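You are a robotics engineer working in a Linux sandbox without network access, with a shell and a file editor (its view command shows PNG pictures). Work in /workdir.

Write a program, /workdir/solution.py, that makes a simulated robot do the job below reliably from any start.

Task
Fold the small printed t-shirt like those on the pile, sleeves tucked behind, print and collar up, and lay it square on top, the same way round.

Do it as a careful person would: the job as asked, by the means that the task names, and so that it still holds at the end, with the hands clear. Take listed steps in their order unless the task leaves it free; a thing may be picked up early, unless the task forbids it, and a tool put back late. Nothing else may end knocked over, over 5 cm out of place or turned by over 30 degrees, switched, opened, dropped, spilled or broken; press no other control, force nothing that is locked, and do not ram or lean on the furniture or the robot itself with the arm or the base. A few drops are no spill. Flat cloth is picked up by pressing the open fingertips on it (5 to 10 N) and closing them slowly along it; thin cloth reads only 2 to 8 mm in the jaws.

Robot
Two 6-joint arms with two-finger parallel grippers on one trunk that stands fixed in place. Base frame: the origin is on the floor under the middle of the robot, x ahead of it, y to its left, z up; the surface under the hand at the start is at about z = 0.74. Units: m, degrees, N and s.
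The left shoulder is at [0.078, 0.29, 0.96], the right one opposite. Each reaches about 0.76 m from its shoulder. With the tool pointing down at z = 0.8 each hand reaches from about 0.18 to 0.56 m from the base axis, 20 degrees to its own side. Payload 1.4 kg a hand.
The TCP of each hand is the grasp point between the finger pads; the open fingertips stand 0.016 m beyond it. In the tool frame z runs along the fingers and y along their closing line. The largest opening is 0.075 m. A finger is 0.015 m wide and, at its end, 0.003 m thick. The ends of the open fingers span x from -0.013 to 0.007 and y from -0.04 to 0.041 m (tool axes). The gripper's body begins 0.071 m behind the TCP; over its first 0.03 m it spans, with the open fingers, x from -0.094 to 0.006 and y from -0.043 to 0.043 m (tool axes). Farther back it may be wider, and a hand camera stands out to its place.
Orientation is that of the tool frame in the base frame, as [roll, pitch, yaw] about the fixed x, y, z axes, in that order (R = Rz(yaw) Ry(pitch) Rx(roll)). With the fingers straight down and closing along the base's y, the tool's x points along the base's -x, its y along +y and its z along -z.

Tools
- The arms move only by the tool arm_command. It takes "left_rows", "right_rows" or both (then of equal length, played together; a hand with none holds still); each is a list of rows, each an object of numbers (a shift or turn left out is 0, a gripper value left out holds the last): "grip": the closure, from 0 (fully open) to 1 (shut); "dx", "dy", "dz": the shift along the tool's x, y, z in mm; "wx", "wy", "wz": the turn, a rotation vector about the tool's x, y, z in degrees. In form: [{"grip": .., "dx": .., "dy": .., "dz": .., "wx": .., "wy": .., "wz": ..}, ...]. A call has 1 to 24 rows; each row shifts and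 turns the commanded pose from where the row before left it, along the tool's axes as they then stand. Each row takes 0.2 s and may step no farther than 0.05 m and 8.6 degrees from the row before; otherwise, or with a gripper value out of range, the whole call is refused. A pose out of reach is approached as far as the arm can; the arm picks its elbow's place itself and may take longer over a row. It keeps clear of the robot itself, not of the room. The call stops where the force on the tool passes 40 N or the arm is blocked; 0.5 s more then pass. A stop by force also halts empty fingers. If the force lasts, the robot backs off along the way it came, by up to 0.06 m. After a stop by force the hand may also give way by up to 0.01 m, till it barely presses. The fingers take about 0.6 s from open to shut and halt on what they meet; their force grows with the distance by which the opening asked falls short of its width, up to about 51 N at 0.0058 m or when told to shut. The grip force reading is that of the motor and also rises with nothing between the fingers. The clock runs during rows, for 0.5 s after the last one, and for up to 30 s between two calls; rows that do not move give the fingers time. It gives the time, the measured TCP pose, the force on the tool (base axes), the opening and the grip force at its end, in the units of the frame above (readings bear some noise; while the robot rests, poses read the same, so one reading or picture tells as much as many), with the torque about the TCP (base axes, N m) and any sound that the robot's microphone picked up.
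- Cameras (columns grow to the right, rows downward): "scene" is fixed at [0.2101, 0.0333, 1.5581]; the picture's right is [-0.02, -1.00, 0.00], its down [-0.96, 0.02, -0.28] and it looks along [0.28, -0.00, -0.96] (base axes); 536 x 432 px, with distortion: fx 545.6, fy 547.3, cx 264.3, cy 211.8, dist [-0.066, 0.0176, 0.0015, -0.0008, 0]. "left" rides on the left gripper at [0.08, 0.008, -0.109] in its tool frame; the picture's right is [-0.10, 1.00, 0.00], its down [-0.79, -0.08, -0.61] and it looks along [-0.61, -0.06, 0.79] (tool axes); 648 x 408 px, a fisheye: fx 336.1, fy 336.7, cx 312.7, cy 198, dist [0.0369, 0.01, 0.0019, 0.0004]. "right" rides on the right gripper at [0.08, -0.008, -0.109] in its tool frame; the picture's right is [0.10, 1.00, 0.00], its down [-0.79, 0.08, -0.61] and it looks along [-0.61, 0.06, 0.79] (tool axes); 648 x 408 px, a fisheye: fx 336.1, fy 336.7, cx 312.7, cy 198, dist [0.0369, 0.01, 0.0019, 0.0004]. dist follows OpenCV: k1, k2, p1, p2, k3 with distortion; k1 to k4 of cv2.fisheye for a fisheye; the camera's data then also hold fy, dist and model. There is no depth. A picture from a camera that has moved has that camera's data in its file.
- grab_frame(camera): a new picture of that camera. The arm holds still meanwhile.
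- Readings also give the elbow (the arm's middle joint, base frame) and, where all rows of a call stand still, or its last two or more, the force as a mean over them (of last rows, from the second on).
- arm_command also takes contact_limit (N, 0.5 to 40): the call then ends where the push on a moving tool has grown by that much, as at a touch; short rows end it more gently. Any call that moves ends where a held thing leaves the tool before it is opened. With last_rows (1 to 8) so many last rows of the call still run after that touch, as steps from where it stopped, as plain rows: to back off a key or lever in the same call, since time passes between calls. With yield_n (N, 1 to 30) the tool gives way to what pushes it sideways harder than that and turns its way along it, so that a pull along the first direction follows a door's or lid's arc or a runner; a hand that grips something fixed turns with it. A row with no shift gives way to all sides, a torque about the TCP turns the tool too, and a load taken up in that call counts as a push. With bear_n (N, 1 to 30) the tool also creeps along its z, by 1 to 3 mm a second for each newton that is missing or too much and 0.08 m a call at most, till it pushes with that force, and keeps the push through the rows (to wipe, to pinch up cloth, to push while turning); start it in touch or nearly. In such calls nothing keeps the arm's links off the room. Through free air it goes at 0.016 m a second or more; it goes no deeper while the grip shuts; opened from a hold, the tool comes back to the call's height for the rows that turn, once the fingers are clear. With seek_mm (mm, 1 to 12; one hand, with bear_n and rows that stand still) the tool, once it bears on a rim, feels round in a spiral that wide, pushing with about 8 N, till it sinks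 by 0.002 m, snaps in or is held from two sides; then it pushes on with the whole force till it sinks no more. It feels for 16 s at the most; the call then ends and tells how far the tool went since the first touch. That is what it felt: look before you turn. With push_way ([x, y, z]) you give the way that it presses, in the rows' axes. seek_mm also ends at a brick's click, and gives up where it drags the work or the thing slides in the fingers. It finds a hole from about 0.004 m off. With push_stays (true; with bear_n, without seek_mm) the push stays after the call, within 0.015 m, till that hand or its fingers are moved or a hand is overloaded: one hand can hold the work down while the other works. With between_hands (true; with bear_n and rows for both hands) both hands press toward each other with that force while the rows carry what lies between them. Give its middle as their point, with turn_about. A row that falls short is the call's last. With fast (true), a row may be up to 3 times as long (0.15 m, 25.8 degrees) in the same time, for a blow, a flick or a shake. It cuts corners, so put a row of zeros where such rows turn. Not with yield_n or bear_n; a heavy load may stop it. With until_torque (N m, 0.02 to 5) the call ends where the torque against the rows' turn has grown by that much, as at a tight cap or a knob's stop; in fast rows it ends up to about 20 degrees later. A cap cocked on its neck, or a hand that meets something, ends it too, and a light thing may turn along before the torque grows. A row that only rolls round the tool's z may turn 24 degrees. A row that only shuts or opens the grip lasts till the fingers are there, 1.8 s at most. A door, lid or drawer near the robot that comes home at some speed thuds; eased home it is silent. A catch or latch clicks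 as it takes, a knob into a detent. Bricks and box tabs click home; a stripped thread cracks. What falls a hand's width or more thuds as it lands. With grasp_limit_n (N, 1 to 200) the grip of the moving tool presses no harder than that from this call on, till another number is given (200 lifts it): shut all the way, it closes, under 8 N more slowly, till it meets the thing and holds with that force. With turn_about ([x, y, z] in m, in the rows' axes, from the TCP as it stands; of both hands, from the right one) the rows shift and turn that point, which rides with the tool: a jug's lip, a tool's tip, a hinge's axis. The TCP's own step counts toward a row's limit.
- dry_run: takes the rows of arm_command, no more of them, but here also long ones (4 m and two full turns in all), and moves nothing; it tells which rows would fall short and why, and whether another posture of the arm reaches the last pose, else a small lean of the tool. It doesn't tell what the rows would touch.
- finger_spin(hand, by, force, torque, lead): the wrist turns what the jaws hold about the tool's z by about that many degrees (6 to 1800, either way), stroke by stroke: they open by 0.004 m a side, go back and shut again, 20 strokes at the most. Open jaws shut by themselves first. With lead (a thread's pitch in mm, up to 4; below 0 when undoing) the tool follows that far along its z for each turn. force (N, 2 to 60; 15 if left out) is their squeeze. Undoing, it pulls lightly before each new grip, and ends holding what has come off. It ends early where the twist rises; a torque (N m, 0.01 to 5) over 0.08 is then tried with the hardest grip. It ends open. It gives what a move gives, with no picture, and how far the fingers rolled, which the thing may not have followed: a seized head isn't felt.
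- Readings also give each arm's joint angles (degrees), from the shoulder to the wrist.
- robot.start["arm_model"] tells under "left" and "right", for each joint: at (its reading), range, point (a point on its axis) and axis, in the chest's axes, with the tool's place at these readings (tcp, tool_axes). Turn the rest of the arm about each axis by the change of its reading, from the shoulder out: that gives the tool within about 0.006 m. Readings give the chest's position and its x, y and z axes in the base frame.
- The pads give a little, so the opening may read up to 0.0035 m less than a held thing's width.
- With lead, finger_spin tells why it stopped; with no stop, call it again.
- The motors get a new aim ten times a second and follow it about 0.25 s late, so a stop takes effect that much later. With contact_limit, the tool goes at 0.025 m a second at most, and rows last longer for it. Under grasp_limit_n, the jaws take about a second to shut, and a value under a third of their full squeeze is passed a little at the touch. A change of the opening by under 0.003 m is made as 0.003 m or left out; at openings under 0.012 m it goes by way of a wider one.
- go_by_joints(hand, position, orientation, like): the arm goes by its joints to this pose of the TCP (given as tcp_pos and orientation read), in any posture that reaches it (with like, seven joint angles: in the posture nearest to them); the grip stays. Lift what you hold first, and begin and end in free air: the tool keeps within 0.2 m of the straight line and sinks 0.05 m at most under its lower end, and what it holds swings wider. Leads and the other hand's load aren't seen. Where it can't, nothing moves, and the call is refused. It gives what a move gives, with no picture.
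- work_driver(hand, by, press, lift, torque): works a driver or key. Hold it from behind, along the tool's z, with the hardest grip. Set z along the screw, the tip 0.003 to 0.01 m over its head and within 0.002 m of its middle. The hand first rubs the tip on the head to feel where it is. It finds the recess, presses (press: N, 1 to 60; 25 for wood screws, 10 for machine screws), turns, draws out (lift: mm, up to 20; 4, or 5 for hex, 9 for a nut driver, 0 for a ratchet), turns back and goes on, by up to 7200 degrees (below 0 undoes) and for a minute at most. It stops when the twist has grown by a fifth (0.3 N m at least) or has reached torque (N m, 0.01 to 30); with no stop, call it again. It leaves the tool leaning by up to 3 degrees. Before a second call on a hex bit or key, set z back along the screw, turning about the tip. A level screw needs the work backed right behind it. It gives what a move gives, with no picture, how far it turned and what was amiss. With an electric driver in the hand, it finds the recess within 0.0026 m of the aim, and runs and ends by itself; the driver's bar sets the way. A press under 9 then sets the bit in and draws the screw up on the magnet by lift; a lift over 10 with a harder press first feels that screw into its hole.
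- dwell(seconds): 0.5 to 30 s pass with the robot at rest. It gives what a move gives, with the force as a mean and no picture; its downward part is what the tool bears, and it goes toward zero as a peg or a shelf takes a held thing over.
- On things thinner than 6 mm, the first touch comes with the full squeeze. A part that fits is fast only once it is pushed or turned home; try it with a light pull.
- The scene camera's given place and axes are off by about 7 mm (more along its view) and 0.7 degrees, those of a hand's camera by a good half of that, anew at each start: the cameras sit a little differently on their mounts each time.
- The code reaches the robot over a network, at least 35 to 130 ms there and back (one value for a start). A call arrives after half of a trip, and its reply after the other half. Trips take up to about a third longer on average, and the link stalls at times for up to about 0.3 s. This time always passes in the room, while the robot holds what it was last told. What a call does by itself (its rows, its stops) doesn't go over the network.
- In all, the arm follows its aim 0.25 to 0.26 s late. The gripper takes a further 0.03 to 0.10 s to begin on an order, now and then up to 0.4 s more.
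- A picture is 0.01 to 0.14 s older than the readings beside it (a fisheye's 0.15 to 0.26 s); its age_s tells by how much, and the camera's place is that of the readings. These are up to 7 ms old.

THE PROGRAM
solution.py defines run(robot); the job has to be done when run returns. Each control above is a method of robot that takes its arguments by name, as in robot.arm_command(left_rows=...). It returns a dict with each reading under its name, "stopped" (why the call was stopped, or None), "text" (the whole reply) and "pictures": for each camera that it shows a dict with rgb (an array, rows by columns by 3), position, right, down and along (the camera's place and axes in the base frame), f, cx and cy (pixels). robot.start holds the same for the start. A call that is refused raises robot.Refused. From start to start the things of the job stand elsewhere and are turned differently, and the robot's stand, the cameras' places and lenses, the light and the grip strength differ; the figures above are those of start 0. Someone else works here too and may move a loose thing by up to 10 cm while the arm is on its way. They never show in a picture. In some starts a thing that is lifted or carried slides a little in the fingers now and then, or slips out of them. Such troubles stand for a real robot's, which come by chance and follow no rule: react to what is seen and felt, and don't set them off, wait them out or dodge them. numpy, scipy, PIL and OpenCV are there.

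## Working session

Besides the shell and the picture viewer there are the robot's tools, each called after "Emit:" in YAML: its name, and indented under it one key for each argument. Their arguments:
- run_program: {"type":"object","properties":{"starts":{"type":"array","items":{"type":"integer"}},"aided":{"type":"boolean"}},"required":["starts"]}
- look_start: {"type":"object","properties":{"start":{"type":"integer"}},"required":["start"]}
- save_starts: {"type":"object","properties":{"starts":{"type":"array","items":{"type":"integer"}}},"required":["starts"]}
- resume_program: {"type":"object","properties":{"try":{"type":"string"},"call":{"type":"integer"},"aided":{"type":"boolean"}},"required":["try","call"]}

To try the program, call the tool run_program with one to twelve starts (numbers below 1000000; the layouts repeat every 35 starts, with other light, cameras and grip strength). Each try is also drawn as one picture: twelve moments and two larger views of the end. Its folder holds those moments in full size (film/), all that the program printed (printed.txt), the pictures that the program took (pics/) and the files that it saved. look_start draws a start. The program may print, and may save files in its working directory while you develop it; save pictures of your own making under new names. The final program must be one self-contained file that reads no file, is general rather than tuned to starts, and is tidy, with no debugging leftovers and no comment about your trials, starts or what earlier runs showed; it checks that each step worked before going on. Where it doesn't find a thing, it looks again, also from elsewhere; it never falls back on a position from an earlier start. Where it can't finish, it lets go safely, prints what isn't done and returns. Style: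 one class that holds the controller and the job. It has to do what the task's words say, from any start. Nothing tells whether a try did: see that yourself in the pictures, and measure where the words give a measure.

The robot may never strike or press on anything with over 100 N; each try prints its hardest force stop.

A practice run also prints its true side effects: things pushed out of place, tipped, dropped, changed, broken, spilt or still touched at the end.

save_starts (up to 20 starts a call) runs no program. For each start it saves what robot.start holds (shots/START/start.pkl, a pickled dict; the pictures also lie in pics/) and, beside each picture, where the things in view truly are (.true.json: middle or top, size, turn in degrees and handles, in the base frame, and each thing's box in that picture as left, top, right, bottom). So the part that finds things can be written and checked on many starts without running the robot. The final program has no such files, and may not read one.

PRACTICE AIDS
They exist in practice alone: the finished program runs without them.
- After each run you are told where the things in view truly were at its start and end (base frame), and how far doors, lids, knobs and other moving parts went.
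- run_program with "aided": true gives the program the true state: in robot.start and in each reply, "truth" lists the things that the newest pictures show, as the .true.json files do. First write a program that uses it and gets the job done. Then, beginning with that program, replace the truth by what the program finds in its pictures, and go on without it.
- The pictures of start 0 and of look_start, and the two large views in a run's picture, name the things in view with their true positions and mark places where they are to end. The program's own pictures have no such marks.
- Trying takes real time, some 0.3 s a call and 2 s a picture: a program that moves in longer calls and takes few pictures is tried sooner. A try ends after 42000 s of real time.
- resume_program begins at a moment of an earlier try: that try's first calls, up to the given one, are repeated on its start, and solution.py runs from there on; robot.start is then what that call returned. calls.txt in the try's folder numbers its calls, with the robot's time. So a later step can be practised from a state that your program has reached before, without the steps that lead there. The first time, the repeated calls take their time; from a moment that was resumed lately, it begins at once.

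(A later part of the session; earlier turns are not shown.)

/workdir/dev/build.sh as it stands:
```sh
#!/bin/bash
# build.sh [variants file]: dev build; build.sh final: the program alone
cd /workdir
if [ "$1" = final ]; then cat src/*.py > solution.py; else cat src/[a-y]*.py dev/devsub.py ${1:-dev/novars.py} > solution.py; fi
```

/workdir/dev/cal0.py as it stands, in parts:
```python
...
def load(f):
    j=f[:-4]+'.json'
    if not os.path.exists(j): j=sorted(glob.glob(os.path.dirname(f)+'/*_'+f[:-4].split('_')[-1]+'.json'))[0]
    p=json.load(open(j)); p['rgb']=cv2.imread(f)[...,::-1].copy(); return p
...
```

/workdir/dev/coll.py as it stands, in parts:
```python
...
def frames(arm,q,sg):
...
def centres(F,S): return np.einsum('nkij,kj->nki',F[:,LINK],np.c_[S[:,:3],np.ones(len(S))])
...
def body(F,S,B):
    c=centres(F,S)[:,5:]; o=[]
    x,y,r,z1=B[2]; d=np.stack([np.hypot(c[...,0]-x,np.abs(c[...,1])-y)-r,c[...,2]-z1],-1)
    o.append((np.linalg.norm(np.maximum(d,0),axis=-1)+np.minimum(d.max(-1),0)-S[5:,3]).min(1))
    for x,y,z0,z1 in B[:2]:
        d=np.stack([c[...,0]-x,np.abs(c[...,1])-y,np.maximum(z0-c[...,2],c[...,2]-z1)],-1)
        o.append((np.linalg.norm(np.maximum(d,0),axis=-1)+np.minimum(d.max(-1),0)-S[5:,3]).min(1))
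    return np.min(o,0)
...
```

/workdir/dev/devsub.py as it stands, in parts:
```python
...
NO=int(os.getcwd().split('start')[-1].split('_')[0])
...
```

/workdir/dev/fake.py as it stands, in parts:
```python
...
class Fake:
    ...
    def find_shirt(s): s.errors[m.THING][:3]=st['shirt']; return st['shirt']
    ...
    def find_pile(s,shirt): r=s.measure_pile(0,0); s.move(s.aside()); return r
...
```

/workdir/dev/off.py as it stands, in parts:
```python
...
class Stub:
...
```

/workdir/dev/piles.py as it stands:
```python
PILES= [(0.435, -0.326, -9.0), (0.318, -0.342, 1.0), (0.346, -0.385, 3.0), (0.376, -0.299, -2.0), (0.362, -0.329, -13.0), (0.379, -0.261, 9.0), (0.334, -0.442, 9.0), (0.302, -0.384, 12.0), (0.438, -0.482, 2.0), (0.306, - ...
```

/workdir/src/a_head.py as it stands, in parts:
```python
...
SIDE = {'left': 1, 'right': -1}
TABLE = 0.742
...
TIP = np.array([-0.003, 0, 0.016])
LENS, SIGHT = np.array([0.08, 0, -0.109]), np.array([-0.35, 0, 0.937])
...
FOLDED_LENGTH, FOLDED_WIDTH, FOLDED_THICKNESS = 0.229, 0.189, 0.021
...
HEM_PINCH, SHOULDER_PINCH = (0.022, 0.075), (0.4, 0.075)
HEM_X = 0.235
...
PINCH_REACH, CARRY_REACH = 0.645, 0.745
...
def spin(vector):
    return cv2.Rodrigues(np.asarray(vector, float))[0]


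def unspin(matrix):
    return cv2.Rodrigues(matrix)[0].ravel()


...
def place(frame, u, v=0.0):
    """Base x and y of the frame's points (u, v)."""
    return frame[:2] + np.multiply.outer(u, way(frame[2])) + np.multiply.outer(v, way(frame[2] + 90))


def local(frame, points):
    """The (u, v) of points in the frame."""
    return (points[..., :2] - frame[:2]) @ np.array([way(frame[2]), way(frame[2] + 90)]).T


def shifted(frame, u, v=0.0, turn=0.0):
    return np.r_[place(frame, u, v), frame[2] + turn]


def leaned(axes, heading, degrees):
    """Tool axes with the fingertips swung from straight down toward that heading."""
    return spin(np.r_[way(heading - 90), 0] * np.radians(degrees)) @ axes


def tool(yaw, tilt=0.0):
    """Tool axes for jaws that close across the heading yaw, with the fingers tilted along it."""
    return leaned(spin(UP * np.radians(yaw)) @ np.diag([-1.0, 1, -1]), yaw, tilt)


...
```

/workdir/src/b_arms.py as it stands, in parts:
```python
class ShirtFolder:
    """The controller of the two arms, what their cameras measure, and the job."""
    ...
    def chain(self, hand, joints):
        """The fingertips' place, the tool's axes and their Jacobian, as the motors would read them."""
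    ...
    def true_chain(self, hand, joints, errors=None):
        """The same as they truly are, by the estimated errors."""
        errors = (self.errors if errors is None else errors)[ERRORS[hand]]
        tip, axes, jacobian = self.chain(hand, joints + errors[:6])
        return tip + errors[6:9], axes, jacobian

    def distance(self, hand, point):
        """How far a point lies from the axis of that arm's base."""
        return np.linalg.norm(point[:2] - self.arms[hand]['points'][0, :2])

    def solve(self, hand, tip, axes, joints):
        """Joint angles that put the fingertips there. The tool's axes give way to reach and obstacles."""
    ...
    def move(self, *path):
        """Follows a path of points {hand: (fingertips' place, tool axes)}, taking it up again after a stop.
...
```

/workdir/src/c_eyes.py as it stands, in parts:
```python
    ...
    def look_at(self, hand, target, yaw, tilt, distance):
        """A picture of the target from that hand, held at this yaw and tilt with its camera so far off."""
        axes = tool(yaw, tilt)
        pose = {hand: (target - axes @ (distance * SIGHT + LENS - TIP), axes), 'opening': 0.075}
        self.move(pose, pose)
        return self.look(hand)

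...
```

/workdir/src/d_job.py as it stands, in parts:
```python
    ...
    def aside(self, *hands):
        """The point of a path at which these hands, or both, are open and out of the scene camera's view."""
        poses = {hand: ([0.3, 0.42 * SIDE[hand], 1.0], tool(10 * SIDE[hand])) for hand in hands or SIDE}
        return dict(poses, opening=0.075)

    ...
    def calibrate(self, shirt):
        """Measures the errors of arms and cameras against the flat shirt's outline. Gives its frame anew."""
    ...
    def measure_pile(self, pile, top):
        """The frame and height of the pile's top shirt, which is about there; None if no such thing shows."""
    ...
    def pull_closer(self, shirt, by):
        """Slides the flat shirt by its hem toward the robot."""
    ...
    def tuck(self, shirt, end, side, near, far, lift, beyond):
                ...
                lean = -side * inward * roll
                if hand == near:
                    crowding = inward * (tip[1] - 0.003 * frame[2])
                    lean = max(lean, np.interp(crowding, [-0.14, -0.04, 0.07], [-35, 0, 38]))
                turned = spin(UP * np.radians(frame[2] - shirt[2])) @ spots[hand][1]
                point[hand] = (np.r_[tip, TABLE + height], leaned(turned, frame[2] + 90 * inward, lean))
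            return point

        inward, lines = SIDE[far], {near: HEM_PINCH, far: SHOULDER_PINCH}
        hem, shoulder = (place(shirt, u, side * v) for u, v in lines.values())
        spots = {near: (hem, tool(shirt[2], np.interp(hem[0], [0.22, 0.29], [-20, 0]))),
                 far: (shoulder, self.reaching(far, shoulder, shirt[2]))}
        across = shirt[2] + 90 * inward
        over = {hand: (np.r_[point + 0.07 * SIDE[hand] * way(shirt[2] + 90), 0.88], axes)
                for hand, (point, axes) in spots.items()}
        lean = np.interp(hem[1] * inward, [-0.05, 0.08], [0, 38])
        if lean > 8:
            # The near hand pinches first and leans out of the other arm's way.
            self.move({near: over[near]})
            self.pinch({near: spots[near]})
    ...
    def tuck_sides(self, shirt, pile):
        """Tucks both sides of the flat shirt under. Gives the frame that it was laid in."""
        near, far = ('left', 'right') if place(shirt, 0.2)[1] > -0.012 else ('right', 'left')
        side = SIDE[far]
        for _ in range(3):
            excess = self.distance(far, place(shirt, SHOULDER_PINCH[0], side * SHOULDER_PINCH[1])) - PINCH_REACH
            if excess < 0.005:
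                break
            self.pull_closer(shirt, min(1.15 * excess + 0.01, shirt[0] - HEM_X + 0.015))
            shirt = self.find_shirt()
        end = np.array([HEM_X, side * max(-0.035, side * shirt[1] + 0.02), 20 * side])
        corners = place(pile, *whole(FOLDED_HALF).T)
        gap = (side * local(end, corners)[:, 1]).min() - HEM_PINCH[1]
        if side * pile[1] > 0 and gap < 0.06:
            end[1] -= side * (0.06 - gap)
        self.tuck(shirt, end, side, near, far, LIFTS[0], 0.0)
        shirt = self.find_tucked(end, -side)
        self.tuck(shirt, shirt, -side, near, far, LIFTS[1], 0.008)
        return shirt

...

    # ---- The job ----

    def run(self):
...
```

```bash
cd /workdir; cat > dev/t3.py <<'E'
exec(open('/workdir/dev/off.py').read()); import coll; S,B=pickle.load(open('/workdir/dev/coll.pkl','rb'))
np.set_printoptions(precision=3); print(B); np.set_printoptions(precision=0)
for n in (18,28,7,21,26,24,9,33):
    c=ShirtFolder(Stub(n)); P=np.array(PILES[n]); A={h:coll.Arm(c.robot.start['arm_model'][h]) for h in SIDE}
    for tilt,lean,dy in ((36,0,0),(36,-15,0),(36,-30,0),(20,-15,0),(20,0,0),(36,0,20),(36,0,-20),(55,0,0),(55,0,20),(55,0,40)):
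        F={};o=''
        for h,s in SIDE.items():
            R=tool(P[2]-90*s,36) if h=='left' else leaned(tool(P[2]-90*s+dy,tilt),P[2],lean); q=c.posture[h]
            for u,z in((0.1,1.0),(0,0.92),(-0.1,0.827)): q=c.solve(h,np.r_[place(P,u,0.053*s),z],R,q)
            F[h]=coll.frames(A[h],q,s)[None]
        b=coll.body(F['right'],S,B)[0]; k=[coll.body(F['right'],np.where(np.arange(24)[:,None]==i,S,S*[1,1,1,-9]),B)[0] for i in range(24)]
        print(n,tilt,lean,dy,'body %.0f sphere %d arm %.0f turn %.0f'%(1000*b,np.argmin(k),1000*coll.gap(F['left'],F['right'],S)[0],np.degrees(np.linalg.norm(unspin(c.chain(h,q)[1]@R.T)))),np.degrees(q),1000*coll.centres(F['right'],S)[0,np.argmin(k)]) if n in (18,28,7,26) else 0
E
python3 dev/t3.py
```

```text
[[ 0.166  0.438  0.3    0.864]
 [-0.03   0.188  0.86   1.175]
 [ 0.052  0.303  0.064  1.026]]
18 36 0 0 body -21 sphere 15 arm 19 turn 15 [ -25.  -12.  149.   57.   69. -112.] [ 153. -330.  845.]
18 36 -15 0 body -16 sphere 15 arm 40 turn 8 [ -24.    5.  138.   64.   70. -112.] [ 158. -333.  853.]
18 36 -30 0 body -9 sphere 15 arm 37 turn 2 [ -23.   20.  128.   73.   71. -112.] [ 165. -337.  859.]
18 20 -15 0 body -17 sphere 15 arm 22 turn 0 [ -16.   -2.  142.   61.   76. -109.] [ 157. -334.  852.]
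18 20 0 0 body -22 sphere 15 arm 10 turn 2 [ -19.  -19.  152.   55.   73. -112.] [ 152. -333.  843.]
18 36 0 20 body -18 sphere 15 arm 14 turn 25 [ -13.   -8.  146.   59.   78. -112.] [ 156. -337.  849.]
18 36 0 -20 body -21 sphere 15 arm 23 turn 5 [ -38.  -14.  152.   56.   60. -112.] [ 152. -323.  843.]
18 55 0 0 body -18 sphere 15 arm 38 turn 29 [ -33.   -1.  144.   61.   64. -112.] [ 155. -327.  849.]
18 55 0 20 body -15 sphere 15 arm 36 turn 37 [ -21.    5.  138.   64.   72. -112.] [ 159. -334.  854.]
18 55 0 40 body -9 sphere 15 arm 32 turn 46 [  -9.   11.  134.   68.   81. -112.] [ 165. -339.  858.]
28 36 0 0 body -11 sphere 15 arm 22 turn 28 [ -35.    1.  138.   59.   79. -112.] [ 162. -394.  850.]
28 36 -15 0 body -6 sphere 15 arm 20 turn 20 [ -34.   15.  127.   68.   81. -112.] [ 167. -398.  857.]
28 36 -30 0 body -0 sphere 15 arm 13 turn 11 [ -32.   27.  117.   78.   82. -112.] [ 174. -403.  862.]
28 20 -15 0 body -9 sphere 15 arm 22 turn 11 [ -27.    6.  134.   62.   87. -112.] [ 165. -399.  855.]
28 20 0 0 body -14 sphere 15 arm 7 turn 17 [ -29.   -9.  145.   52.   85. -112.] [ 160. -396.  847.]
28 36 0 20 body -8 sphere 15 arm 20 turn 39 [ -24.    6.  135.   61.   89. -112.] [ 166. -400.  855.]
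28 36 0 -20 body -13 sphere 15 arm 23 turn 16 [ -46.   -3.  141.   56.   69. -112.] [ 161. -388.  846.]
28 55 0 0 body -8 sphere 15 arm 23 turn 39 [ -42.   13.  129.   67.   73. -112.] [ 166. -394.  854.]
28 55 0 20 body -3 sphere 15 arm 17 turn 49 [ -32.   20.  123.   72.   82. -112.] [ 170. -400.  860.]
28 55 0 40 body 6 sphere 15 arm 8 turn 57 [ -21.   30.  117.   79.   91. -112.] [ 179. -406.  865.]
7 36 0 0 body 13 sphere 15 arm 36 turn 38 [ -39.   15.  123.   63.   86. -112.] [ 184. -448.  854.]
7 36 -15 0 body 20 sphere 15 arm 31 turn 28 [ -37.   27.  112.   74.   88. -112.] [ 189. -453.  860.]
7 36 -30 0 body 24 sphere 15 arm 26 turn 19 [ -35.   32.  108.   79.   91. -112.] [ 193. -456.  862.]
7 20 -15 0 body 17 sphere 15 arm 33 turn 22 [ -30.   18.  122.   64.   96. -112.] [ 187. -452.  858.]
7 20 0 0 body 11 sphere 15 arm 23 turn 30 [ -33.    6.  133.   53.   93. -112.] [ 181. -448.  851.]
7 36 0 20 body 20 sphere 15 arm 33 turn 49 [ -30.   21.  119.   68.   96. -112.] [ 189. -453.  860.]
7 36 0 -20 body 9 sphere 15 arm 34 turn 25 [ -47.   10.  127.   59.   75. -112.] [ 182. -443.  849.]
7 55 0 0 body 19 sphere 15 arm 30 turn 47 [ -45.   31.  107.   79.   78. -112.] [ 189. -452.  860.]
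7 55 0 20 body 24 sphere 15 arm 26 turn 57 [ -36.   32.  108.   79.   89. -112.] [ 192. -455.  862.]
7 55 0 40 body 29 sphere 15 arm 18 turn 65 [ -25.   34.  110.   79.  102. -112.] [ 198. -457.  865.]
26 36 0 0 body -15 sphere 15 arm 28 turn 28 [ -43.    4.  134.   59.   79. -112.] [ 159. -417.  851.]
26 36 -15 0 body -10 sphere 15 arm 24 turn 20 [ -41.   17.  123.   69.   81. -112.] [ 163. -422.  857.]
26 36 -30 0 body -5 sphere 15 arm 16 turn 12 [ -40.   29.  113.   79.   82. -112.] [ 169. -427.  862.]
26 20 -15 0 body -13 sphere 15 arm 26 turn 12 [ -35.    9.  131.   62.   88. -112.] [ 161. -423.  855.]
26 20 0 0 body -17 sphere 15 arm 12 turn 18 [ -37.   -5.  142.   52.   85. -112.] [ 157. -418.  847.]
26 36 0 20 body -12 sphere 15 arm 26 turn 40 [ -33.    9.  131.   62.   89. -112.] [ 162. -423.  855.]
26 36 0 -20 body -15 sphere 15 arm 29 turn 16 [ -53.    1.  138.   56.   69. -112.] [ 158. -412.  846.]
26 55 0 0 body -12 sphere 15 arm 27 turn 40 [ -50.   16.  125.   68.   72. -112.] [ 162. -418.  855.]
26 55 0 20 body -5 sphere 15 arm 17 turn 50 [ -40.   29.  113.   79.   82. -112.] [ 169. -427.  862.]
26 55 0 40 body -1 sphere 15 arm 12 turn 58 [ -30.   31.  114.   79.   92. -112.] [ 173. -430.  865.]
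```

```bash
cd /workdir; python3 - <<'E'
p='src/d_job.py'; s=open(p).read()
s=s.replace('''            if excess < 0.005:
                break
            self.pull_closer(shirt, min(1.15 * excess + 0.01, shirt[0] - HEM_X + 0.015))
''','''            room = shirt[0] - HEM_X + 0.01
            if excess < 0.005 or room < 0.02:
                break
            self.pull_closer(shirt, min(1.15 * excess + 0.01, room))
''')
s=s.replace('''        inward, lines = SIDE[far], {near: HEM_PINCH, far: SHOULDER_PINCH}
''','''        inward, lines = SIDE[far], {near: HEM_PINCH, far: SHOULDER_PINCH}
        while self.distance(far, place(shirt, lines[far][0], side * lines[far][1])) > PINCH_REACH + 0.01:
            lines[far] = (lines[far][0] - 0.005, lines[far][1])
''')
s=s.replace('''    # ---- The job ----
''','''    def slide_pile(self, pile, top, by):
        """Pushes the pile sideways along the table, toward its left if `by` is positive."""
        hand, toward = 'left' if pile[1] > 0 else 'right', np.sign(by)
        tilt = 28 if toward == SIDE[hand] else 0
        axes = tool(pile[2] + 90 * SIDE[hand], tilt)
        gap = 0.035 if tilt else 0.02

        def at(v, z, **more):
            return dict({hand: (np.r_[place(pile, -0.005, v - toward * FOLDED_WIDTH / 2), z], axes)}, **more)

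        low = TABLE + 0.009
        self.move(at(-toward * gap, top + 0.1, opening=0.075), at(-toward * gap, top + 0.02, step=0.03),
                  at(-toward * gap, low, step=0.015))
        self.move(at(by, low, step=0.008), at(by, low), at(by - toward * 0.012, low, step=0.01),
                  at(by - toward * 0.02, top + 0.1, step=0.03))

    # ---- The job ----
''')
open(p,'w').write(s)
E
cat > dev/v1.py <<'E'
def JOB(s):
    s.move(s.aside()); shirt=s.calibrate(s.find_shirt()); pile,top=s.find_pile(shirt); home=pile
    if NO in (17,2):
        R=tool(pile[2]-90); f=lambda v,z,**k:dict(right=(np.r_[place(pile,0,v),z],R),**k)
        s.move(f(0,top+0.08),f(0,top+0.02,step=0.02),f(0,top,step=0.008),f(0,top,press=4 if NO==2 else 12,rows=3))
        s.move(f(0.05,top,press=4 if NO==2 else 12,step=0.008),f(0.05,top,rows=2),f(0.05,top+0.1)); by=0.05
    else: by=0.1 if NO in(8,14,10,20) else 0.06; s.slide_pile(pile,top,by)
    pile,top=s.measure_pile(shifted(pile,0,by),top)
    s.slide_pile(pile,top,local(pile,home)[1]); s.measure_pile(home,top); s.move(s.aside())
VARS={}
E
dev/build.sh dev/v1.py; OMP_NUM_THREADS=1 TURN=8 python3 dev/fake.py 0 22 19 20 6 33 10 8 14 17 25 2
```

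```text
0 cpu 2 sim 86.9 look_at@2 turn15; look_at@4 turn12; look_at@16 turn13; calibrate@18 turn9; look_at@20 turn27; look_at@23 turn25; look_at@26 turn14; look_at@32 turn21; look_at@34 turn27; calibrate@37 turn20; look_at@40 turn8; look_at@42 turn18; look_at@45 turn18; look_at@62 turn18; look_at@64 turn18; slide_pile@67 turn10; look_at@79 turn18; look_at@81 turn18
22 cpu 2 sim 87.5 look_at@2 turn25; look_at@5 turn21; look_at@14 turn12; look_at@16 turn23; calibrate@19 turn18; look_at@21 turn36; look_at@24 turn34; look_at@26 turn19; look_at@28 turn8; look_at@33 turn25; look_at@35 turn34; calibrate@38 turn27; look_at@41 turn12; look_at@44 turn22; look_at@46 turn22; find_pile@49 turn11; look_at@61 turn12; look_at@62 turn22; look_at@65 turn22; slide_pile@68 turn14; look_at@78 turn12; look_at@79 turn22; look_at@82 turn22; JOB@85 turn11
19 cpu 2 sim 88.7 look_at@2 turn27; look_at@5 turn25; look_at@7 turn9; look_at@14 turn17; look_at@16 turn26; calibrate@19 turn20; look_at@21 turn27; look_at@24 turn24; look_at@33 turn16; look_at@35 turn26; calibrate@38 turn20; look_at@43 turn14; look_at@46 turn13; look_at@63 turn14; look_at@65 turn13; look_at@80 turn14; look_at@83 turn13
20 cpu 2 sim 87.9 look_at@2 turn28; look_at@5 turn25; look_at@7 turn11; look_at@14 turn18; look_at@16 turn27; calibrate@19 turn21; look_at@21 turn23; look_at@24 turn20; look_at@33 turn12; look_at@35 turn22; calibrate@38 turn17; look_at@40 turn14; look_at@43 turn21; look_at@45 turn21; look_at@61 turn14; look_at@63 turn21; look_at@65 turn21; slide_pile@68 turn9; look_at@78 turn14; look_at@80 turn21; look_at@82 turn21
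6 cpu 2 sim 85.5 look_at@2 turn22; look_at@5 turn19; look_at@14 turn13; look_at@16 turn21; calibrate@19 turn16; look_at@21 turn22; look_at@24 turn19; look_at@33 turn13; look_at@35 turn22; calibrate@38 turn16; look_at@43 turn11; look_at@45 turn11; look_at@61 turn11; look_at@63 turn11; look_at@77 turn11; look_at@80 turn11
33 cpu 2 sim 86.9 look_at@2 turn21; look_at@5 turn18; look_at@14 turn14; look_at@16 turn21; calibrate@19 turn15; look_at@22 turn15; look_at@24 turn11; look_at@36 turn13; calibrate@38 turn9; look_at@40 turn8; look_at@43 turn11; look_at@46 turn10; look_at@60 turn8; look_at@62 turn11; look_at@64 turn10; look_at@77 turn8; look_at@79 turn11; look_at@81 turn10
10 cpu 2 sim 87.9 look_at@2 turn29; look_at@5 turn27; look_at@8 turn15; look_at@14 turn21; look_at@16 turn28; calibrate@19 turn22; look_at@22 turn19; look_at@24 turn16; look_at@36 turn17; calibrate@38 turn13; look_at@40 turn11; look_at@43 turn14; look_at@46 turn14; look_at@61 turn11; look_at@63 turn14; look_at@65 turn14; look_at@78 turn11; look_at@80 turn14; look_at@82 turn14
8 cpu 2 sim 87.5 look_at@2 turn23; look_at@5 turn21; look_at@8 turn8; look_at@14 turn17; look_at@16 turn24; calibrate@19 turn18; look_at@22 turn15; look_at@24 turn12; look_at@36 turn13; calibrate@38 turn9; look_at@40 turn18; look_at@43 turn23; look_at@45 turn23; look_at@61 turn18; look_at@63 turn23; look_at@65 turn23; slide_pile@68 turn10; look_at@78 turn18; look_at@79 turn23; look_at@82 turn23
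14 cpu 2 sim 88.3 look_at@2 turn36; look_at@6 turn34; look_at@8 turn20; look_at@15 turn26; look_at@17 turn34; calibrate@20 turn26; look_at@23 turn24; look_at@25 turn20; look_at@34 turn11; look_at@36 turn22; calibrate@39 turn17; look_at@41 turn17; look_at@44 turn21; look_at@46 turn21; look_at@62 turn17; look_at@64 turn21; look_at@66 turn21; look_at@78 turn17; look_at@80 turn21; look_at@82 turn21
17 cpu 2 sim 84.9 look_at@2 turn17; look_at@4 turn13; look_at@16 turn14; calibrate@18 turn11; look_at@20 turn31; look_at@23 turn29; look_at@26 turn18; look_at@32 turn23; look_at@34 turn31; calibrate@37 turn23; look_at@43 turn16; look_at@45 turn16; look_at@60 turn16; look_at@62 turn16; look_at@77 turn16; look_at@79 turn16
25 cpu 2 sim 86.9 look_at@2 turn32; look_at@5 turn30; look_at@8 turn15; look_at@14 turn21; look_at@16 turn30; calibrate@19 turn24; look_at@22 turn26; look_at@24 turn23; look_at@33 turn14; look_at@36 turn25; calibrate@38 turn20; look_at@43 turn13; look_at@46 turn12; look_at@62 turn13; look_at@64 turn12; look_at@79 turn13; look_at@81 turn12
2 cpu 2 sim 85.5 look_at@2 turn26; look_at@5 turn23; look_at@14 turn15; look_at@16 turn25; calibrate@19 turn19; look_at@21 turn26; look_at@24 turn23; look_at@33 turn16; look_at@35 turn25; calibrate@38 turn20; look_at@43 turn10; look_at@46 turn10; look_at@61 turn10; look_at@63 turn10; look_at@77 turn10; look_at@80 turn10
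```

```bash
cd /workdir; python3 - <<'E'
p='src/c_eyes.py'; s=open(p).read()
s=s.replace('''        """A picture of the target from that hand, held at this yaw and tilt with its camera so far off."""
        axes = tool(yaw, tilt)
        pose = {hand: (target - axes @ (distance * SIGHT + LENS - TIP), axes), 'opening': 0.075}
''','''        """A picture of the target from that hand, as near this yaw and tilt as it gets, with its camera so far off."""
        axes, back = tool(yaw, tilt), distance * SIGHT + LENS - TIP
        for _ in range(4):
            within_reach = self.true_chain(hand, self.solve(hand, target - axes @ back, axes, self.posture[hand]))[1]
            axes = spin(0.5 * unspin(within_reach @ axes.T)) @ axes
        pose = {hand: (target - axes @ back, axes), 'opening': 0.075}
''')
open(p,'w').write(s)
E
dev/build.sh dev/v1.py; OMP_NUM_THREADS=1 TURN=12 python3 dev/fake.py 0 22 19 20 6 33 10 8 14 17 25 2 18 5; grep -h look_at /tmp/fake/start14/log.txt | cut -c1-150
```

```text
0 cpu 4 sim 87.5 
22 cpu 3 sim 87.3 
19 cpu 3 sim 87.7 
20 cpu 4 sim 87.7 
6 cpu 3 sim 84.7 
33 cpu 3 sim 86.1 
10 cpu 3 sim 88.5 
8 cpu 4 sim 87.3 
14 cpu 3 sim 87.3 
17 cpu 3 sim 85.1 
25 cpu 4 sim 86.7 
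2 cpu 3 sim 84.5 
18 cpu 3 sim 86.1 
5 cpu 3 sim 85.9 
```

Emit:
run_program:
  starts: [0,22,19,20,6,33,10,8,14,17,25,2]
  aided: true

```text
start 0: the program ran to its end; ended at 76 s after 48 calls; force stops 0; side effects: tee pile was pushed out of place; picture: runs/015_start0/film.png
truly, at the start (base frame, m): small printed t-shirt middle [0.454, 0.096, 0.742], its own corners (two of the hem, then the upper outer ends) [[0.226, 0.268, 0.742], [0.219, -0.065, 0.742], [0.563, -0.159, 0.743], [0.574, 0.346, 0.743]], the middle of its top edge [0.657, 0.092, 0.742], 100% lying open; folded printed t-shirt middle [0.435, -0.326, 0.792], turned -99.0 degrees; folded printed t-shirt middle [0.438, -0.339, 0.771], turned -98.0 degrees; folded printed t-shirt middle [0.444, -0.335, 0.75], turned -101.0 degrees
truly, at the end (base frame, m): small printed t-shirt middle [0.454, 0.096, 0.742], its own corners (two of the hem, then the upper outer ends) [[0.226, 0.268, 0.742], [0.219, -0.065, 0.742], [0.563, -0.159, 0.743], [0.574, 0.346, 0.743]], the middle of its top edge [0.657, 0.092, 0.742], 100% lying open; folded printed t-shirt middle [0.443, -0.256, 0.792], turned -98.0 degrees; folded printed t-shirt middle [0.446, -0.268, 0.771], turned -97.0 degrees; folded printed t-shirt middle [0.45, -0.27, 0.75], turned -98.0 degrees; banded t-shirt roll middle [0.472, -0.548, 0.76], turned -89.0 degrees; red tape gun middle [0.686, -0.555, 0.769], turned 1.0 degrees
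truly, parts that move: brown carton left bottom flap turns from 90 (shut) to 0 (open) degrees: 0 at the start, 0 to 0 on the way, 0 at the end; brown carton left wall turns from 90 (shut) to 0 (open) degrees: 2 at the start, 2 to 2 on the way, 2 at the end; brown carton front bottom flap turns from 90 (shut) to 0 (open) degrees: 0 at the start, 0 to 0 on the way, 0 at the end; brown carton left top flap turns from 90 (shut) to 0 (open) degrees: 0 at the start, 0 to 0 on the way, 0 at the end; brown carton front top flap turns from 90 (shut) to 0 (open) degrees: 0 at the start, 0 to 0 on the way, 0 at the end
):
  File "solution.py", line 797, in run
    try: globals().get('JOB',Dev.run)(Dev(robot))
         ~~~~~~~~~~~~~~~~~~~~~~~~~~~~^^^^^^^^^^^^
  File "solution.py", line 806, in JOB
    pile,top=s.measure_pile(shifted(pile,0,by),top)
    ^^^^^^^^
TypeError: cannot unpack non-iterable NoneType object

start 22: the program ran to its end; ended at 104 s after 66 calls; force stops 0; side effects: tee pile was pushed out of place; picture: runs/015_start22/film.png
truly, at the start (base frame, m): small printed t-shirt middle [0.535, 0.067, 0.742], its own corners (two of the hem, then the upper outer ends) [[0.305, 0.235, 0.742], [0.302, -0.098, 0.742], [0.648, -0.186, 0.743], [0.652, 0.318, 0.743]], the middle of its top edge [0.738, 0.066, 0.742], 100% lying open; folded printed t-shirt middle [0.472, -0.33, 0.792], turned -94.0 degrees; folded printed t-shirt middle [0.475, -0.339, 0.771], turned -93.0 degrees; folded printed t-shirt middle [0.48, -0.336, 0.75], turned -96.0 degrees
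truly, at the end (base frame, m): small printed t-shirt middle [0.535, 0.067, 0.742], its own corners (two of the hem, then the upper outer ends) [[0.305, 0.235, 0.742], [0.302, -0.098, 0.742], [0.648, -0.186, 0.743], [0.652, 0.318, 0.743]], the middle of its top edge [0.738, 0.066, 0.742], 100% lying open; folded printed t-shirt middle [0.472, -0.261, 0.792], turned -95.0 degrees; folded printed t-shirt middle [0.475, -0.27, 0.771], turned -93.0 degrees; folded printed t-shirt middle [0.479, -0.272, 0.75], turned -94.0 degrees; banded t-shirt roll middle [0.472, -0.548, 0.76], turned -89.0 degrees; red tape gun middle [0.685, -0.555, 0.769], turned 1.0 degrees
truly, parts that move: brown carton left bottom flap turns from 90 (shut) to 0 (open) degrees: 0 at the start, 0 to 0 on the way, 0 at the end; brown carton left wall turns from 90 (shut) to 0 (open) degrees: 2 at the start, 2 to 2 on the way, 2 at the end; brown carton front bottom flap turns from 90 (shut) to 0 (open) degrees: 0 at the start, 0 to 0 on the way, 0 at the end; brown carton left top flap turns from 90 (shut) to 0 (open) degrees: 0 at the start, 0 to 0 on the way, 0 at the end; brown carton front top flap turns from 90 (shut) to 0 (open) degrees: 0 at the start, 0 to 0 on the way, 0 at the end
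):
  File "solution.py", line 797, in run
    try: globals().get('JOB',Dev.run)(Dev(robot))
         ~~~~~~~~~~~~~~~~~~~~~~~~~~~~^^^^^^^^^^^^
  File "solution.py", line 806, in JOB
    pile,top=s.measure_pile(shifted(pile,0,by),top)
    ^^^^^^^^
TypeError: cannot unpack non-iterable NoneType object

start 19: the program ran to its end; ended at 79 s after 48 calls; force stops 0; side effects: tee pile was pushed out of place; picture: runs/015_start19/film.png
truly, at the start (base frame, m): small printed t-shirt middle [0.522, -0.001, 0.742], its own corners (two of the hem, then the upper outer ends) [[0.3, 0.178, 0.742], [0.282, -0.155, 0.742], [0.623, -0.26, 0.743], [0.651, 0.244, 0.743]], the middle of its top edge [0.725, -0.013, 0.742], 100% lying open; folded printed t-shirt middle [0.371, -0.412, 0.792], turned -107.0 degrees; folded printed t-shirt middle [0.371, -0.423, 0.771], turned -106.0 degrees; folded printed t-shirt middle [0.378, -0.417, 0.75], turned -108.0 degrees
truly, at the end (base frame, m): small printed t-shirt middle [0.522, -0.001, 0.742], its own corners (two of the hem, then the upper outer ends) [[0.3, 0.178, 0.742], [0.282, -0.155, 0.742], [0.623, -0.26, 0.743], [0.651, 0.244, 0.743]], the middle of its top edge [0.725, -0.013, 0.742], 100% lying open; folded printed t-shirt middle [0.39, -0.338, 0.792], turned -105.0 degrees; folded printed t-shirt middle [0.391, -0.35, 0.771], turned -104.0 degrees; folded printed t-shirt middle [0.395, -0.351, 0.75], turned -106.0 degrees; banded t-shirt roll middle [0.472, -0.648, 0.76], turned -89.0 degrees
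truly, parts that move: brown carton left bottom flap turns from 90 (shut) to 0 (open) degrees: 0 at the start, 0 to 0 on the way, 0 at the end; brown carton front bottom flap turns from 90 (shut) to 0 (open) degrees: 0 at the start, 0 to 0 on the way, 0 at the end; brown carton left wall turns from 90 (shut) to 0 (open) degrees: 2 at the start, 2 to 2 on the way, 2 at the end; brown carton left top flap turns from 90 (shut) to 0 (open) degrees: 0 at the start, 0 to 0 on the way, 0 at the end
):
  File "solution.py", line 797, in run
    try: globals().get('JOB',Dev.run)(Dev(robot))
         ~~~~~~~~~~~~~~~~~~~~~~~~~~~~^^^^^^^^^^^^
  File "solution.py", line 806, in JOB
    pile,top=s.measure_pile(shifted(pile,0,by),top)
    ^^^^^^^^
TypeError: cannot unpack non-iterable NoneType object

start 20: the program ran to its end; ended at 77 s after 50 calls; force stops 0; side effects: tee pile was pushed out of place; picture: runs/015_start20/film.png
truly, at the start (base frame, m): small printed t-shirt middle [0.506, -0.032, 0.742], its own corners (two of the hem, then the upper outer ends) [[0.286, 0.149, 0.742], [0.264, -0.183, 0.742], [0.604, -0.292, 0.743], [0.637, 0.212, 0.743]], the middle of its top edge [0.709, -0.046, 0.742], 100% lying open; folded printed t-shirt middle [0.437, -0.429, 0.792], turned -94.0 degrees; folded printed t-shirt middle [0.44, -0.438, 0.771], turned -93.0 degrees; folded printed t-shirt middle [0.446, -0.434, 0.75], turned -95.0 degrees
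truly, at the end (base frame, m): small printed t-shirt middle [0.506, -0.032, 0.742], its own corners (two of the hem, then the upper outer ends) [[0.286, 0.149, 0.742], [0.264, -0.183, 0.742], [0.601, -0.29, 0.743], [0.637, 0.212, 0.743]], the middle of its top edge [0.709, -0.046, 0.742], 100% lying open; folded printed t-shirt middle [0.44, -0.323, 0.792], turned -93.0 degrees; folded printed t-shirt middle [0.443, -0.33, 0.771], turned -92.0 degrees; folded printed t-shirt middle [0.448, -0.331, 0.75], turned -92.0 degrees; banded t-shirt roll middle [0.472, -0.648, 0.76], turned -89.0 degrees
truly, parts that move: brown carton left bottom flap turns from 90 (shut) to 0 (open) degrees: 0 at the start, 0 to 0 on the way, 0 at the end; brown carton left wall turns from 90 (shut) to 0 (open) degrees: 2 at the start, 2 to 2 on the way, 2 at the end; brown carton front bottom flap turns from 90 (shut) to 0 (open) degrees: 0 at the start, 0 to 0 on the way, 0 at the end; brown carton left top flap turns from 90 (shut) to 0 (open) degrees: 0 at the start, 0 to 0 on the way, 0 at the end; brown carton front top flap turns from 90 (shut) to 0 (open) degrees: 0 at the start, 0 to 0 on the way, 0 at the end
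):
  File "solution.py", line 797, in run
    try: globals().get('JOB',Dev.run)(Dev(robot))
         ~~~~~~~~~~~~~~~~~~~~~~~~~~~~^^^^^^^^^^^^
  File "solution.py", line 806, in JOB
    pile,top=s.measure_pile(shifted(pile,0,by),top)
    ^^^^^^^^
TypeError: cannot unpack non-iterable NoneType object

start 6: the program ran to its end; ended at 91 s after 56 calls; force stops 0; side effects: tee pile was pushed out of place; picture: runs/015_start6/film.png
truly, at the start (base frame, m): small printed t-shirt middle [0.481, 0.003, 0.742], its own corners (two of the hem, then the upper outer ends) [[0.251, 0.171, 0.742], [0.248, -0.162, 0.742], [0.594, -0.25, 0.743], [0.598, 0.254, 0.743]], the middle of its top edge [0.684, 0.002, 0.742], 100% lying open; folded printed t-shirt middle [0.334, -0.442, 0.792], turned -81.0 degrees; folded printed t-shirt middle [0.34, -0.443, 0.771], turned -80.0 degrees; folded printed t-shirt middle [0.345, -0.436, 0.75], turned -83.0 degrees
truly, at the end (base frame, m): small printed t-shirt middle [0.481, 0.003, 0.742], its own corners (two of the hem, then the upper outer ends) [[0.251, 0.171, 0.742], [0.248, -0.162, 0.742], [0.594, -0.25, 0.743], [0.598, 0.254, 0.743]], the middle of its top edge [0.684, 0.002, 0.742], 100% lying open; folded printed t-shirt middle [0.32, -0.372, 0.792], turned -79.0 degrees; folded printed t-shirt middle [0.326, -0.372, 0.771], turned -78.0 degrees; folded printed t-shirt middle [0.331, -0.373, 0.75], turned -80.0 degrees; banded t-shirt roll middle [0.422, -0.648, 0.76], turned -89.0 degrees
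truly, parts that move: brown carton left bottom flap turns from 90 (shut) to 0 (open) degrees: 0 at the start, 0 to 0 on the way, 0 at the end; brown carton front bottom flap turns from 90 (shut) to 0 (open) degrees: 0 at the start, 0 to 0 on the way, 0 at the end; brown carton left wall turns from 90 (shut) to 0 (open) degrees: 2 at the start, 2 to 2 on the way, 2 at the end; brown carton left top flap turns from 90 (shut) to 0 (open) degrees: 0 at the start, 0 to 0 on the way, 0 at the end; brown carton front top flap turns from 90 (shut) to 0 (open) degrees: 0 at the start, 0 to 0 on the way, 0 at the end
):
  File "solution.py", line 797, in run
    try: globals().get('JOB',Dev.run)(Dev(robot))
         ~~~~~~~~~~~~~~~~~~~~~~~~~~~~^^^^^^^^^^^^
  File "solution.py", line 806, in JOB
    pile,top=s.measure_pile(shifted(pile,0,by),top)
    ^^^^^^^^
TypeError: cannot unpack non-iterable NoneType object

start 33: the program ran to its end; ended at 100 s after 58 calls; force stops 0; side effects: none; picture: runs/015_start33/film.png
truly, at the start (base frame, m): small printed t-shirt middle [0.428, -0.054, 0.742], its own corners (two of the hem, then the upper outer ends) [[0.191, 0.105, 0.742], [0.202, -0.228, 0.742], [0.551, -0.302, 0.742], [0.534, 0.202, 0.743]], the middle of its top edge [0.631, -0.047, 0.742], 100% lying open; folded printed t-shirt middle [0.319, -0.464, 0.792], turned -94.0 degrees; folded printed t-shirt middle [0.322, -0.474, 0.771], turned -93.0 degrees; folded printed t-shirt middle [0.328, -0.47, 0.75], turned -96.0 degrees
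truly, at the end (base frame, m): small printed t-shirt middle [0.428, -0.054, 0.742], its own corners (two of the hem, then the upper outer ends) [[0.191, 0.105, 0.742], [0.202, -0.228, 0.742], [0.551, -0.302, 0.742], [0.534, 0.202, 0.743]], the middle of its top edge [0.631, -0.047, 0.742], 100% lying open; folded printed t-shirt middle [0.32, -0.475, 0.792], turned -96.0 degrees; folded printed t-shirt middle [0.325, -0.473, 0.771], turned -95.0 degrees; folded printed t-shirt middle [0.329, -0.468, 0.75], turned -95.0 degrees; banded t-shirt roll middle [0.422, -0.698, 0.76], turned -89.0 degrees
truly, parts that move: brown carton left bottom flap turns from 90 (shut) to 0 (open) degrees: 0 at the start, 0 to 0 on the way, 0 at the end; brown carton front bottom flap turns from 90 (shut) to 0 (open) degrees: 0 at the start, 0 to 0 on the way, 0 at the end; brown carton left wall turns from 90 (shut) to 0 (open) degrees: 2 at the start, 2 to 2 on the way, 2 at the end; brown carton left top flap turns from 90 (shut) to 0 (open) degrees: 0 at the start, 0 to 0 on the way, 0 at the end; brown carton front top flap turns from 90 (shut) to 0 (open) degrees: 0 at the start, 0 to 0 on the way, 0 at the end

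start 10: the program ran to its end; ended at 116 s after 67 calls; force stops 0; side effects: none; picture: runs/015_start10/film.png
truly, at the start (base frame, m): small printed t-shirt middle [0.488, -0.069, 0.742], its own corners (two of the hem, then the upper outer ends) [[0.28, 0.127, 0.742], [0.237, -0.204, 0.742], [0.569, -0.334, 0.743], [0.634, 0.166, 0.743]], the middle of its top edge [0.689, -0.095, 0.742], 100% lying open; folded printed t-shirt middle [0.35, -0.481, 0.792], turned -94.0 degrees; folded printed t-shirt middle [0.354, -0.49, 0.771], turned -93.0 degrees; folded printed t-shirt middle [0.359, -0.487, 0.75], turned -96.0 degrees
truly, at the end (base frame, m): small printed t-shirt middle [0.488, -0.069, 0.742], its own corners (two of the hem, then the upper outer ends) [[0.28, 0.127, 0.742], [0.237, -0.204, 0.742], [0.569, -0.334, 0.743], [0.634, 0.166, 0.743]], the middle of its top edge [0.689, -0.095, 0.742], 100% lying open; folded printed t-shirt middle [0.348, -0.487, 0.792], turned -95.0 degrees; folded printed t-shirt middle [0.353, -0.485, 0.771], turned -95.0 degrees; folded printed t-shirt middle [0.357, -0.48, 0.75], turned -95.0 degrees; banded t-shirt roll middle [0.472, -0.698, 0.76], turned -89.0 degrees
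truly, parts that move: brown carton left bottom flap turns from 90 (shut) to 0 (open) degrees: 0 at the start, 0 to 0 on the way, 0 at the end; brown carton front bottom flap turns from 90 (shut) to 0 (open) degrees: 0 at the start, 0 to 0 on the way, 0 at the end; brown carton left wall turns from 90 (shut) to 0 (open) degrees: 2 at the start, 2 to 2 on the way, 2 at the end; brown carton left top flap turns from 90 (shut) to 0 (open) degrees: 0 at the start, 0 to 0 on the way, 0 at the end; brown carton front top flap turns from 90 (shut) to 0 (open) degrees: 0 at the start, 0 to 0 on the way, 0 at the end

start 8: the program ran to its end; ended at 121 s after 69 calls; force stops 0; side effects: none; picture: runs/015_start8/film.png
truly, at the start (base frame, m): small printed t-shirt middle [0.445, -0.07, 0.742], its own corners (two of the hem, then the upper outer ends) [[0.204, 0.082, 0.742], [0.225, -0.25, 0.742], [0.575, -0.314, 0.743], [0.544, 0.189, 0.743]], the middle of its top edge [0.648, -0.057, 0.742], 100% lying open; folded printed t-shirt middle [0.438, -0.482, 0.792], turned -88.0 degrees; folded printed t-shirt middle [0.445, -0.487, 0.771], turned -87.0 degrees; folded printed t-shirt middle [0.448, -0.483, 0.75], turned -90.0 degrees
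truly, at the end (base frame, m): small printed t-shirt middle [0.445, -0.069, 0.742], its own corners (two of the hem, then the upper outer ends) [[0.204, 0.082, 0.742], [0.225, -0.25, 0.742], [0.574, -0.313, 0.742], [0.544, 0.189, 0.742]], the middle of its top edge [0.648, -0.057, 0.742], 100% lying open; folded printed t-shirt middle [0.439, -0.487, 0.792], turned -89.0 degrees; folded printed t-shirt middle [0.447, -0.48, 0.771], turned -88.0 degrees; folded printed t-shirt middle [0.451, -0.476, 0.75], turned -88.0 degrees; banded t-shirt roll middle [0.422, -0.698, 0.76], turned -89.0 degrees
truly, parts that move: brown carton left bottom flap turns from 90 (shut) to 0 (open) degrees: 0 at the start, 0 to 0 on the way, 0 at the end; brown carton left wall turns from 90 (shut) to 0 (open) degrees: 2 at the start, 2 to 2 on the way, 2 at the end; brown carton front bottom flap turns from 90 (shut) to 0 (open) degrees: 0 at the start, 0 to 0 on the way, 0 at the end; brown carton left top flap turns from 90 (shut) to 0 (open) degrees: 0 at the start, 0 to 0 on the way, 0 at the end; brown carton front top flap turns from 90 (shut) to 0 (open) degrees: 0 at the start, 0 to 0 on the way, 0 at the end

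start 14: the program ran to its end; ended at 119 s after 69 calls; force stops 0; side effects: none; picture: runs/015_start14/film.png
truly, at the start (base frame, m): small printed t-shirt middle [0.53, -0.073, 0.742], its own corners (two of the hem, then the upper outer ends) [[0.309, 0.107, 0.742], [0.289, -0.226, 0.742], [0.63, -0.332, 0.743], [0.659, 0.172, 0.743]], the middle of its top edge [0.733, -0.085, 0.742], 100% lying open; folded printed t-shirt middle [0.423, -0.48, 0.792], turned -86.0 degrees; folded printed t-shirt middle [0.43, -0.483, 0.771], turned -85.0 degrees; folded printed t-shirt middle [0.435, -0.478, 0.75], turned -87.0 degrees
truly, at the end (base frame, m): small printed t-shirt middle [0.53, -0.073, 0.742], its own corners (two of the hem, then the upper outer ends) [[0.309, 0.107, 0.742], [0.289, -0.226, 0.742], [0.63, -0.332, 0.743], [0.659, 0.172, 0.743]], the middle of its top edge [0.733, -0.085, 0.742], 100% lying open; folded printed t-shirt middle [0.421, -0.488, 0.792], turned -87.0 degrees; folded printed t-shirt middle [0.428, -0.48, 0.771], turned -87.0 degrees; folded printed t-shirt middle [0.432, -0.473, 0.75], turned -86.0 degrees; banded t-shirt roll middle [0.472, -0.698, 0.76], turned -89.0 degrees
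truly, parts that move: brown carton left bottom flap turns from 90 (shut) to 0 (open) degrees: 0 at the start, 0 to 0 on the way, 0 at the end; brown carton left wall turns from 90 (shut) to 0 (open) degrees: 2 at the start, 2 to 2 on the way, 2 at the end; brown carton front bottom flap turns from 90 (shut) to 0 (open) degrees: 0 at the start, 0 to 0 on the way, 0 at the end; brown carton left top flap turns from 90 (shut) to 0 (open) degrees: 0 at the start, 0 to 0 on the way, 0 at the end; brown carton front top flap turns from 90 (shut) to 0 (open) degrees: 0 at the start, 0 to 0 on the way, 0 at the end

start 17: the program ran to its end; ended at 87 s after 56 calls; force stops 0; side effects: none; picture: runs/015_start17/film.png
truly, at the start (base frame, m): small printed t-shirt middle [0.477, 0.105, 0.742], its own corners (two of the hem, then the upper outer ends) [[0.253, 0.281, 0.742], [0.239, -0.051, 0.742], [0.579, -0.152, 0.743], [0.603, 0.352, 0.743]], the middle of its top edge [0.68, 0.096, 0.742], 100% lying open; folded printed t-shirt middle [0.415, -0.333, 0.792], turned -85.0 degrees; folded printed t-shirt middle [0.421, -0.336, 0.771], turned -84.0 degrees; folded printed t-shirt middle [0.426, -0.331, 0.75], turned -87.0 degrees
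truly, at the end (base frame, m): small printed t-shirt middle [0.477, 0.105, 0.742], its own corners (two of the hem, then the upper outer ends) [[0.253, 0.281, 0.742], [0.239, -0.051, 0.742], [0.579, -0.152, 0.743], [0.603, 0.352, 0.743]], the middle of its top edge [0.68, 0.096, 0.742], 100% lying open; folded printed t-shirt middle [0.411, -0.305, 0.792], turned -89.0 degrees; folded printed t-shirt middle [0.417, -0.311, 0.771], turned -88.0 degrees; folded printed t-shirt middle [0.421, -0.307, 0.75], turned -91.0 degrees; banded t-shirt roll middle [0.472, -0.548, 0.76], turned -89.0 degrees
truly, parts that move: brown carton left bottom flap turns from 90 (shut) to 0 (open) degrees: 0 at the start, 0 to 0 on the way, 0 at the end; brown carton left wall turns from 90 (shut) to 0 (open) degrees: 2 at the start, 2 to 2 on the way, 2 at the end; brown carton front bottom flap turns from 90 (shut) to 0 (open) degrees: 0 at the start, 0 to 0 on the way, 0 at the end
):
  File "solution.py", line 797, in run
    try: globals().get('JOB',Dev.run)(Dev(robot))
         ~~~~~~~~~~~~~~~~~~~~~~~~~~~~^^^^^^^^^^^^
  File "solution.py", line 806, in JOB
    pile,top=s.measure_pile(shifted(pile,0,by),top)
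    ^^^^^^^^
TypeError: cannot unpack non-iterable NoneType object

start 25: the program ran to its end; ended at 77 s after 48 calls; force stops 0; side effects: tee pile was pushed out of place; picture: runs/015_start25/film.png
truly, at the start (base frame, m): small printed t-shirt middle [0.533, -0.033, 0.742], its own corners (two of the hem, then the upper outer ends) [[0.304, 0.136, 0.742], [0.3, -0.197, 0.742], [0.644, -0.287, 0.743], [0.651, 0.218, 0.743]], the middle of its top edge [0.736, -0.036, 0.742], 100% lying open; folded printed t-shirt middle [0.362, -0.406, 0.792], turned -92.0 degrees; folded printed t-shirt middle [0.366, -0.414, 0.771], turned -91.0 degrees; folded printed t-shirt middle [0.371, -0.41, 0.75], turned -94.0 degrees
truly, at the end (base frame, m): small printed t-shirt middle [0.533, -0.033, 0.742], its own corners (two of the hem, then the upper outer ends) [[0.304, 0.136, 0.742], [0.3, -0.197, 0.742], [0.644, -0.287, 0.743], [0.651, 0.218, 0.743]], the middle of its top edge [0.736, -0.036, 0.742], 100% lying open; folded printed t-shirt middle [0.363, -0.334, 0.792], turned -91.0 degrees; folded printed t-shirt middle [0.368, -0.34, 0.771], turned -89.0 degrees; folded printed t-shirt middle [0.371, -0.343, 0.75], turned -91.0 degrees; banded t-shirt roll middle [0.472, -0.648, 0.76], turned -89.0 degrees
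truly, parts that move: brown carton left bottom flap turns from 90 (shut) to 0 (open) degrees: 0 at the start, 0 to 0 on the way, 0 at the end; brown carton front bottom flap turns from 90 (shut) to 0 (open) degrees: 0 at the start, 0 to 0 on the way, 0 at the end; brown carton left wall turns from 90 (shut) to 0 (open) degrees: 2 at the start, 2 to 2 on the way, 2 at the end; brown carton left top flap turns from 90 (shut) to 0 (open) degrees: 0 at the start, 0 to 0 on the way, 0 at the end
):
  File "solution.py", line 797, in run
    try: globals().get('JOB',Dev.run)(Dev(robot))
         ~~~~~~~~~~~~~~~~~~~~~~~~~~~~^^^^^^^^^^^^
  File "solution.py", line 806, in JOB
    pile,top=s.measure_pile(shifted(pile,0,by),top)
    ^^^^^^^^
TypeError: cannot unpack non-iterable NoneType object

start 2: the program ran to its end; ended at 122 s after 80 calls; force stops 0; side effects: none; picture: runs/015_start2/film.png
truly, at the start (base frame, m): small printed t-shirt middle [0.513, 0.005, 0.742], its own corners (two of the hem, then the upper outer ends) [[0.289, 0.182, 0.742], [0.274, -0.151, 0.742], [0.616, -0.252, 0.743], [0.639, 0.252, 0.743]], the middle of its top edge [0.716, -0.004, 0.742], 100% lying open; folded printed t-shirt middle [0.346, -0.385, 0.792], turned -87.0 degrees; folded printed t-shirt middle [0.353, -0.388, 0.771], turned -86.0 degrees; folded printed t-shirt middle [0.358, -0.384, 0.75], turned -89.0 degrees
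truly, at the end (base frame, m): small printed t-shirt middle [0.513, 0.005, 0.742], its own corners (two of the hem, then the upper outer ends) [[0.289, 0.182, 0.742], [0.274, -0.151, 0.742], [0.616, -0.252, 0.743], [0.639, 0.252, 0.743]], the middle of its top edge [0.716, -0.004, 0.742], 100% lying open; folded printed t-shirt middle [0.34, -0.353, 0.792], turned -98.0 degrees; folded printed t-shirt middle [0.342, -0.365, 0.771], turned -96.0 degrees; folded printed t-shirt middle [0.348, -0.362, 0.75], turned -99.0 degrees; banded t-shirt roll middle [0.422, -0.598, 0.76], turned -89.0 degrees
truly, parts that move: brown carton left bottom flap turns from 90 (shut) to 0 (open) degrees: 0 at the start, 0 to 0 on the way, 0 at the end; brown carton left wall turns from 90 (shut) to 0 (open) degrees: 2 at the start, 2 to 2 on the way, 2 at the end; brown carton front bottom flap turns from 90 (shut) to 0 (open) degrees: 0 at the start, 0 to 0 on the way, 0 at the end; brown carton left top flap turns from 90 (shut) to 0 (open) degrees: 0 at the start, 0 to 0 on the way, 0 at the end
):
  File "solution.py", line 797, in run
    try: globals().get('JOB',Dev.run)(Dev(robot))
         ~~~~~~~~~~~~~~~~~~~~~~~~~~~~^^^^^^^^^^^^
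  File "solution.py", line 806, in JOB
    pile,top=s.measure_pile(shifted(pile,0,by),top)
    ^^^^^^^^
TypeError: cannot unpack non-iterable NoneType object
```

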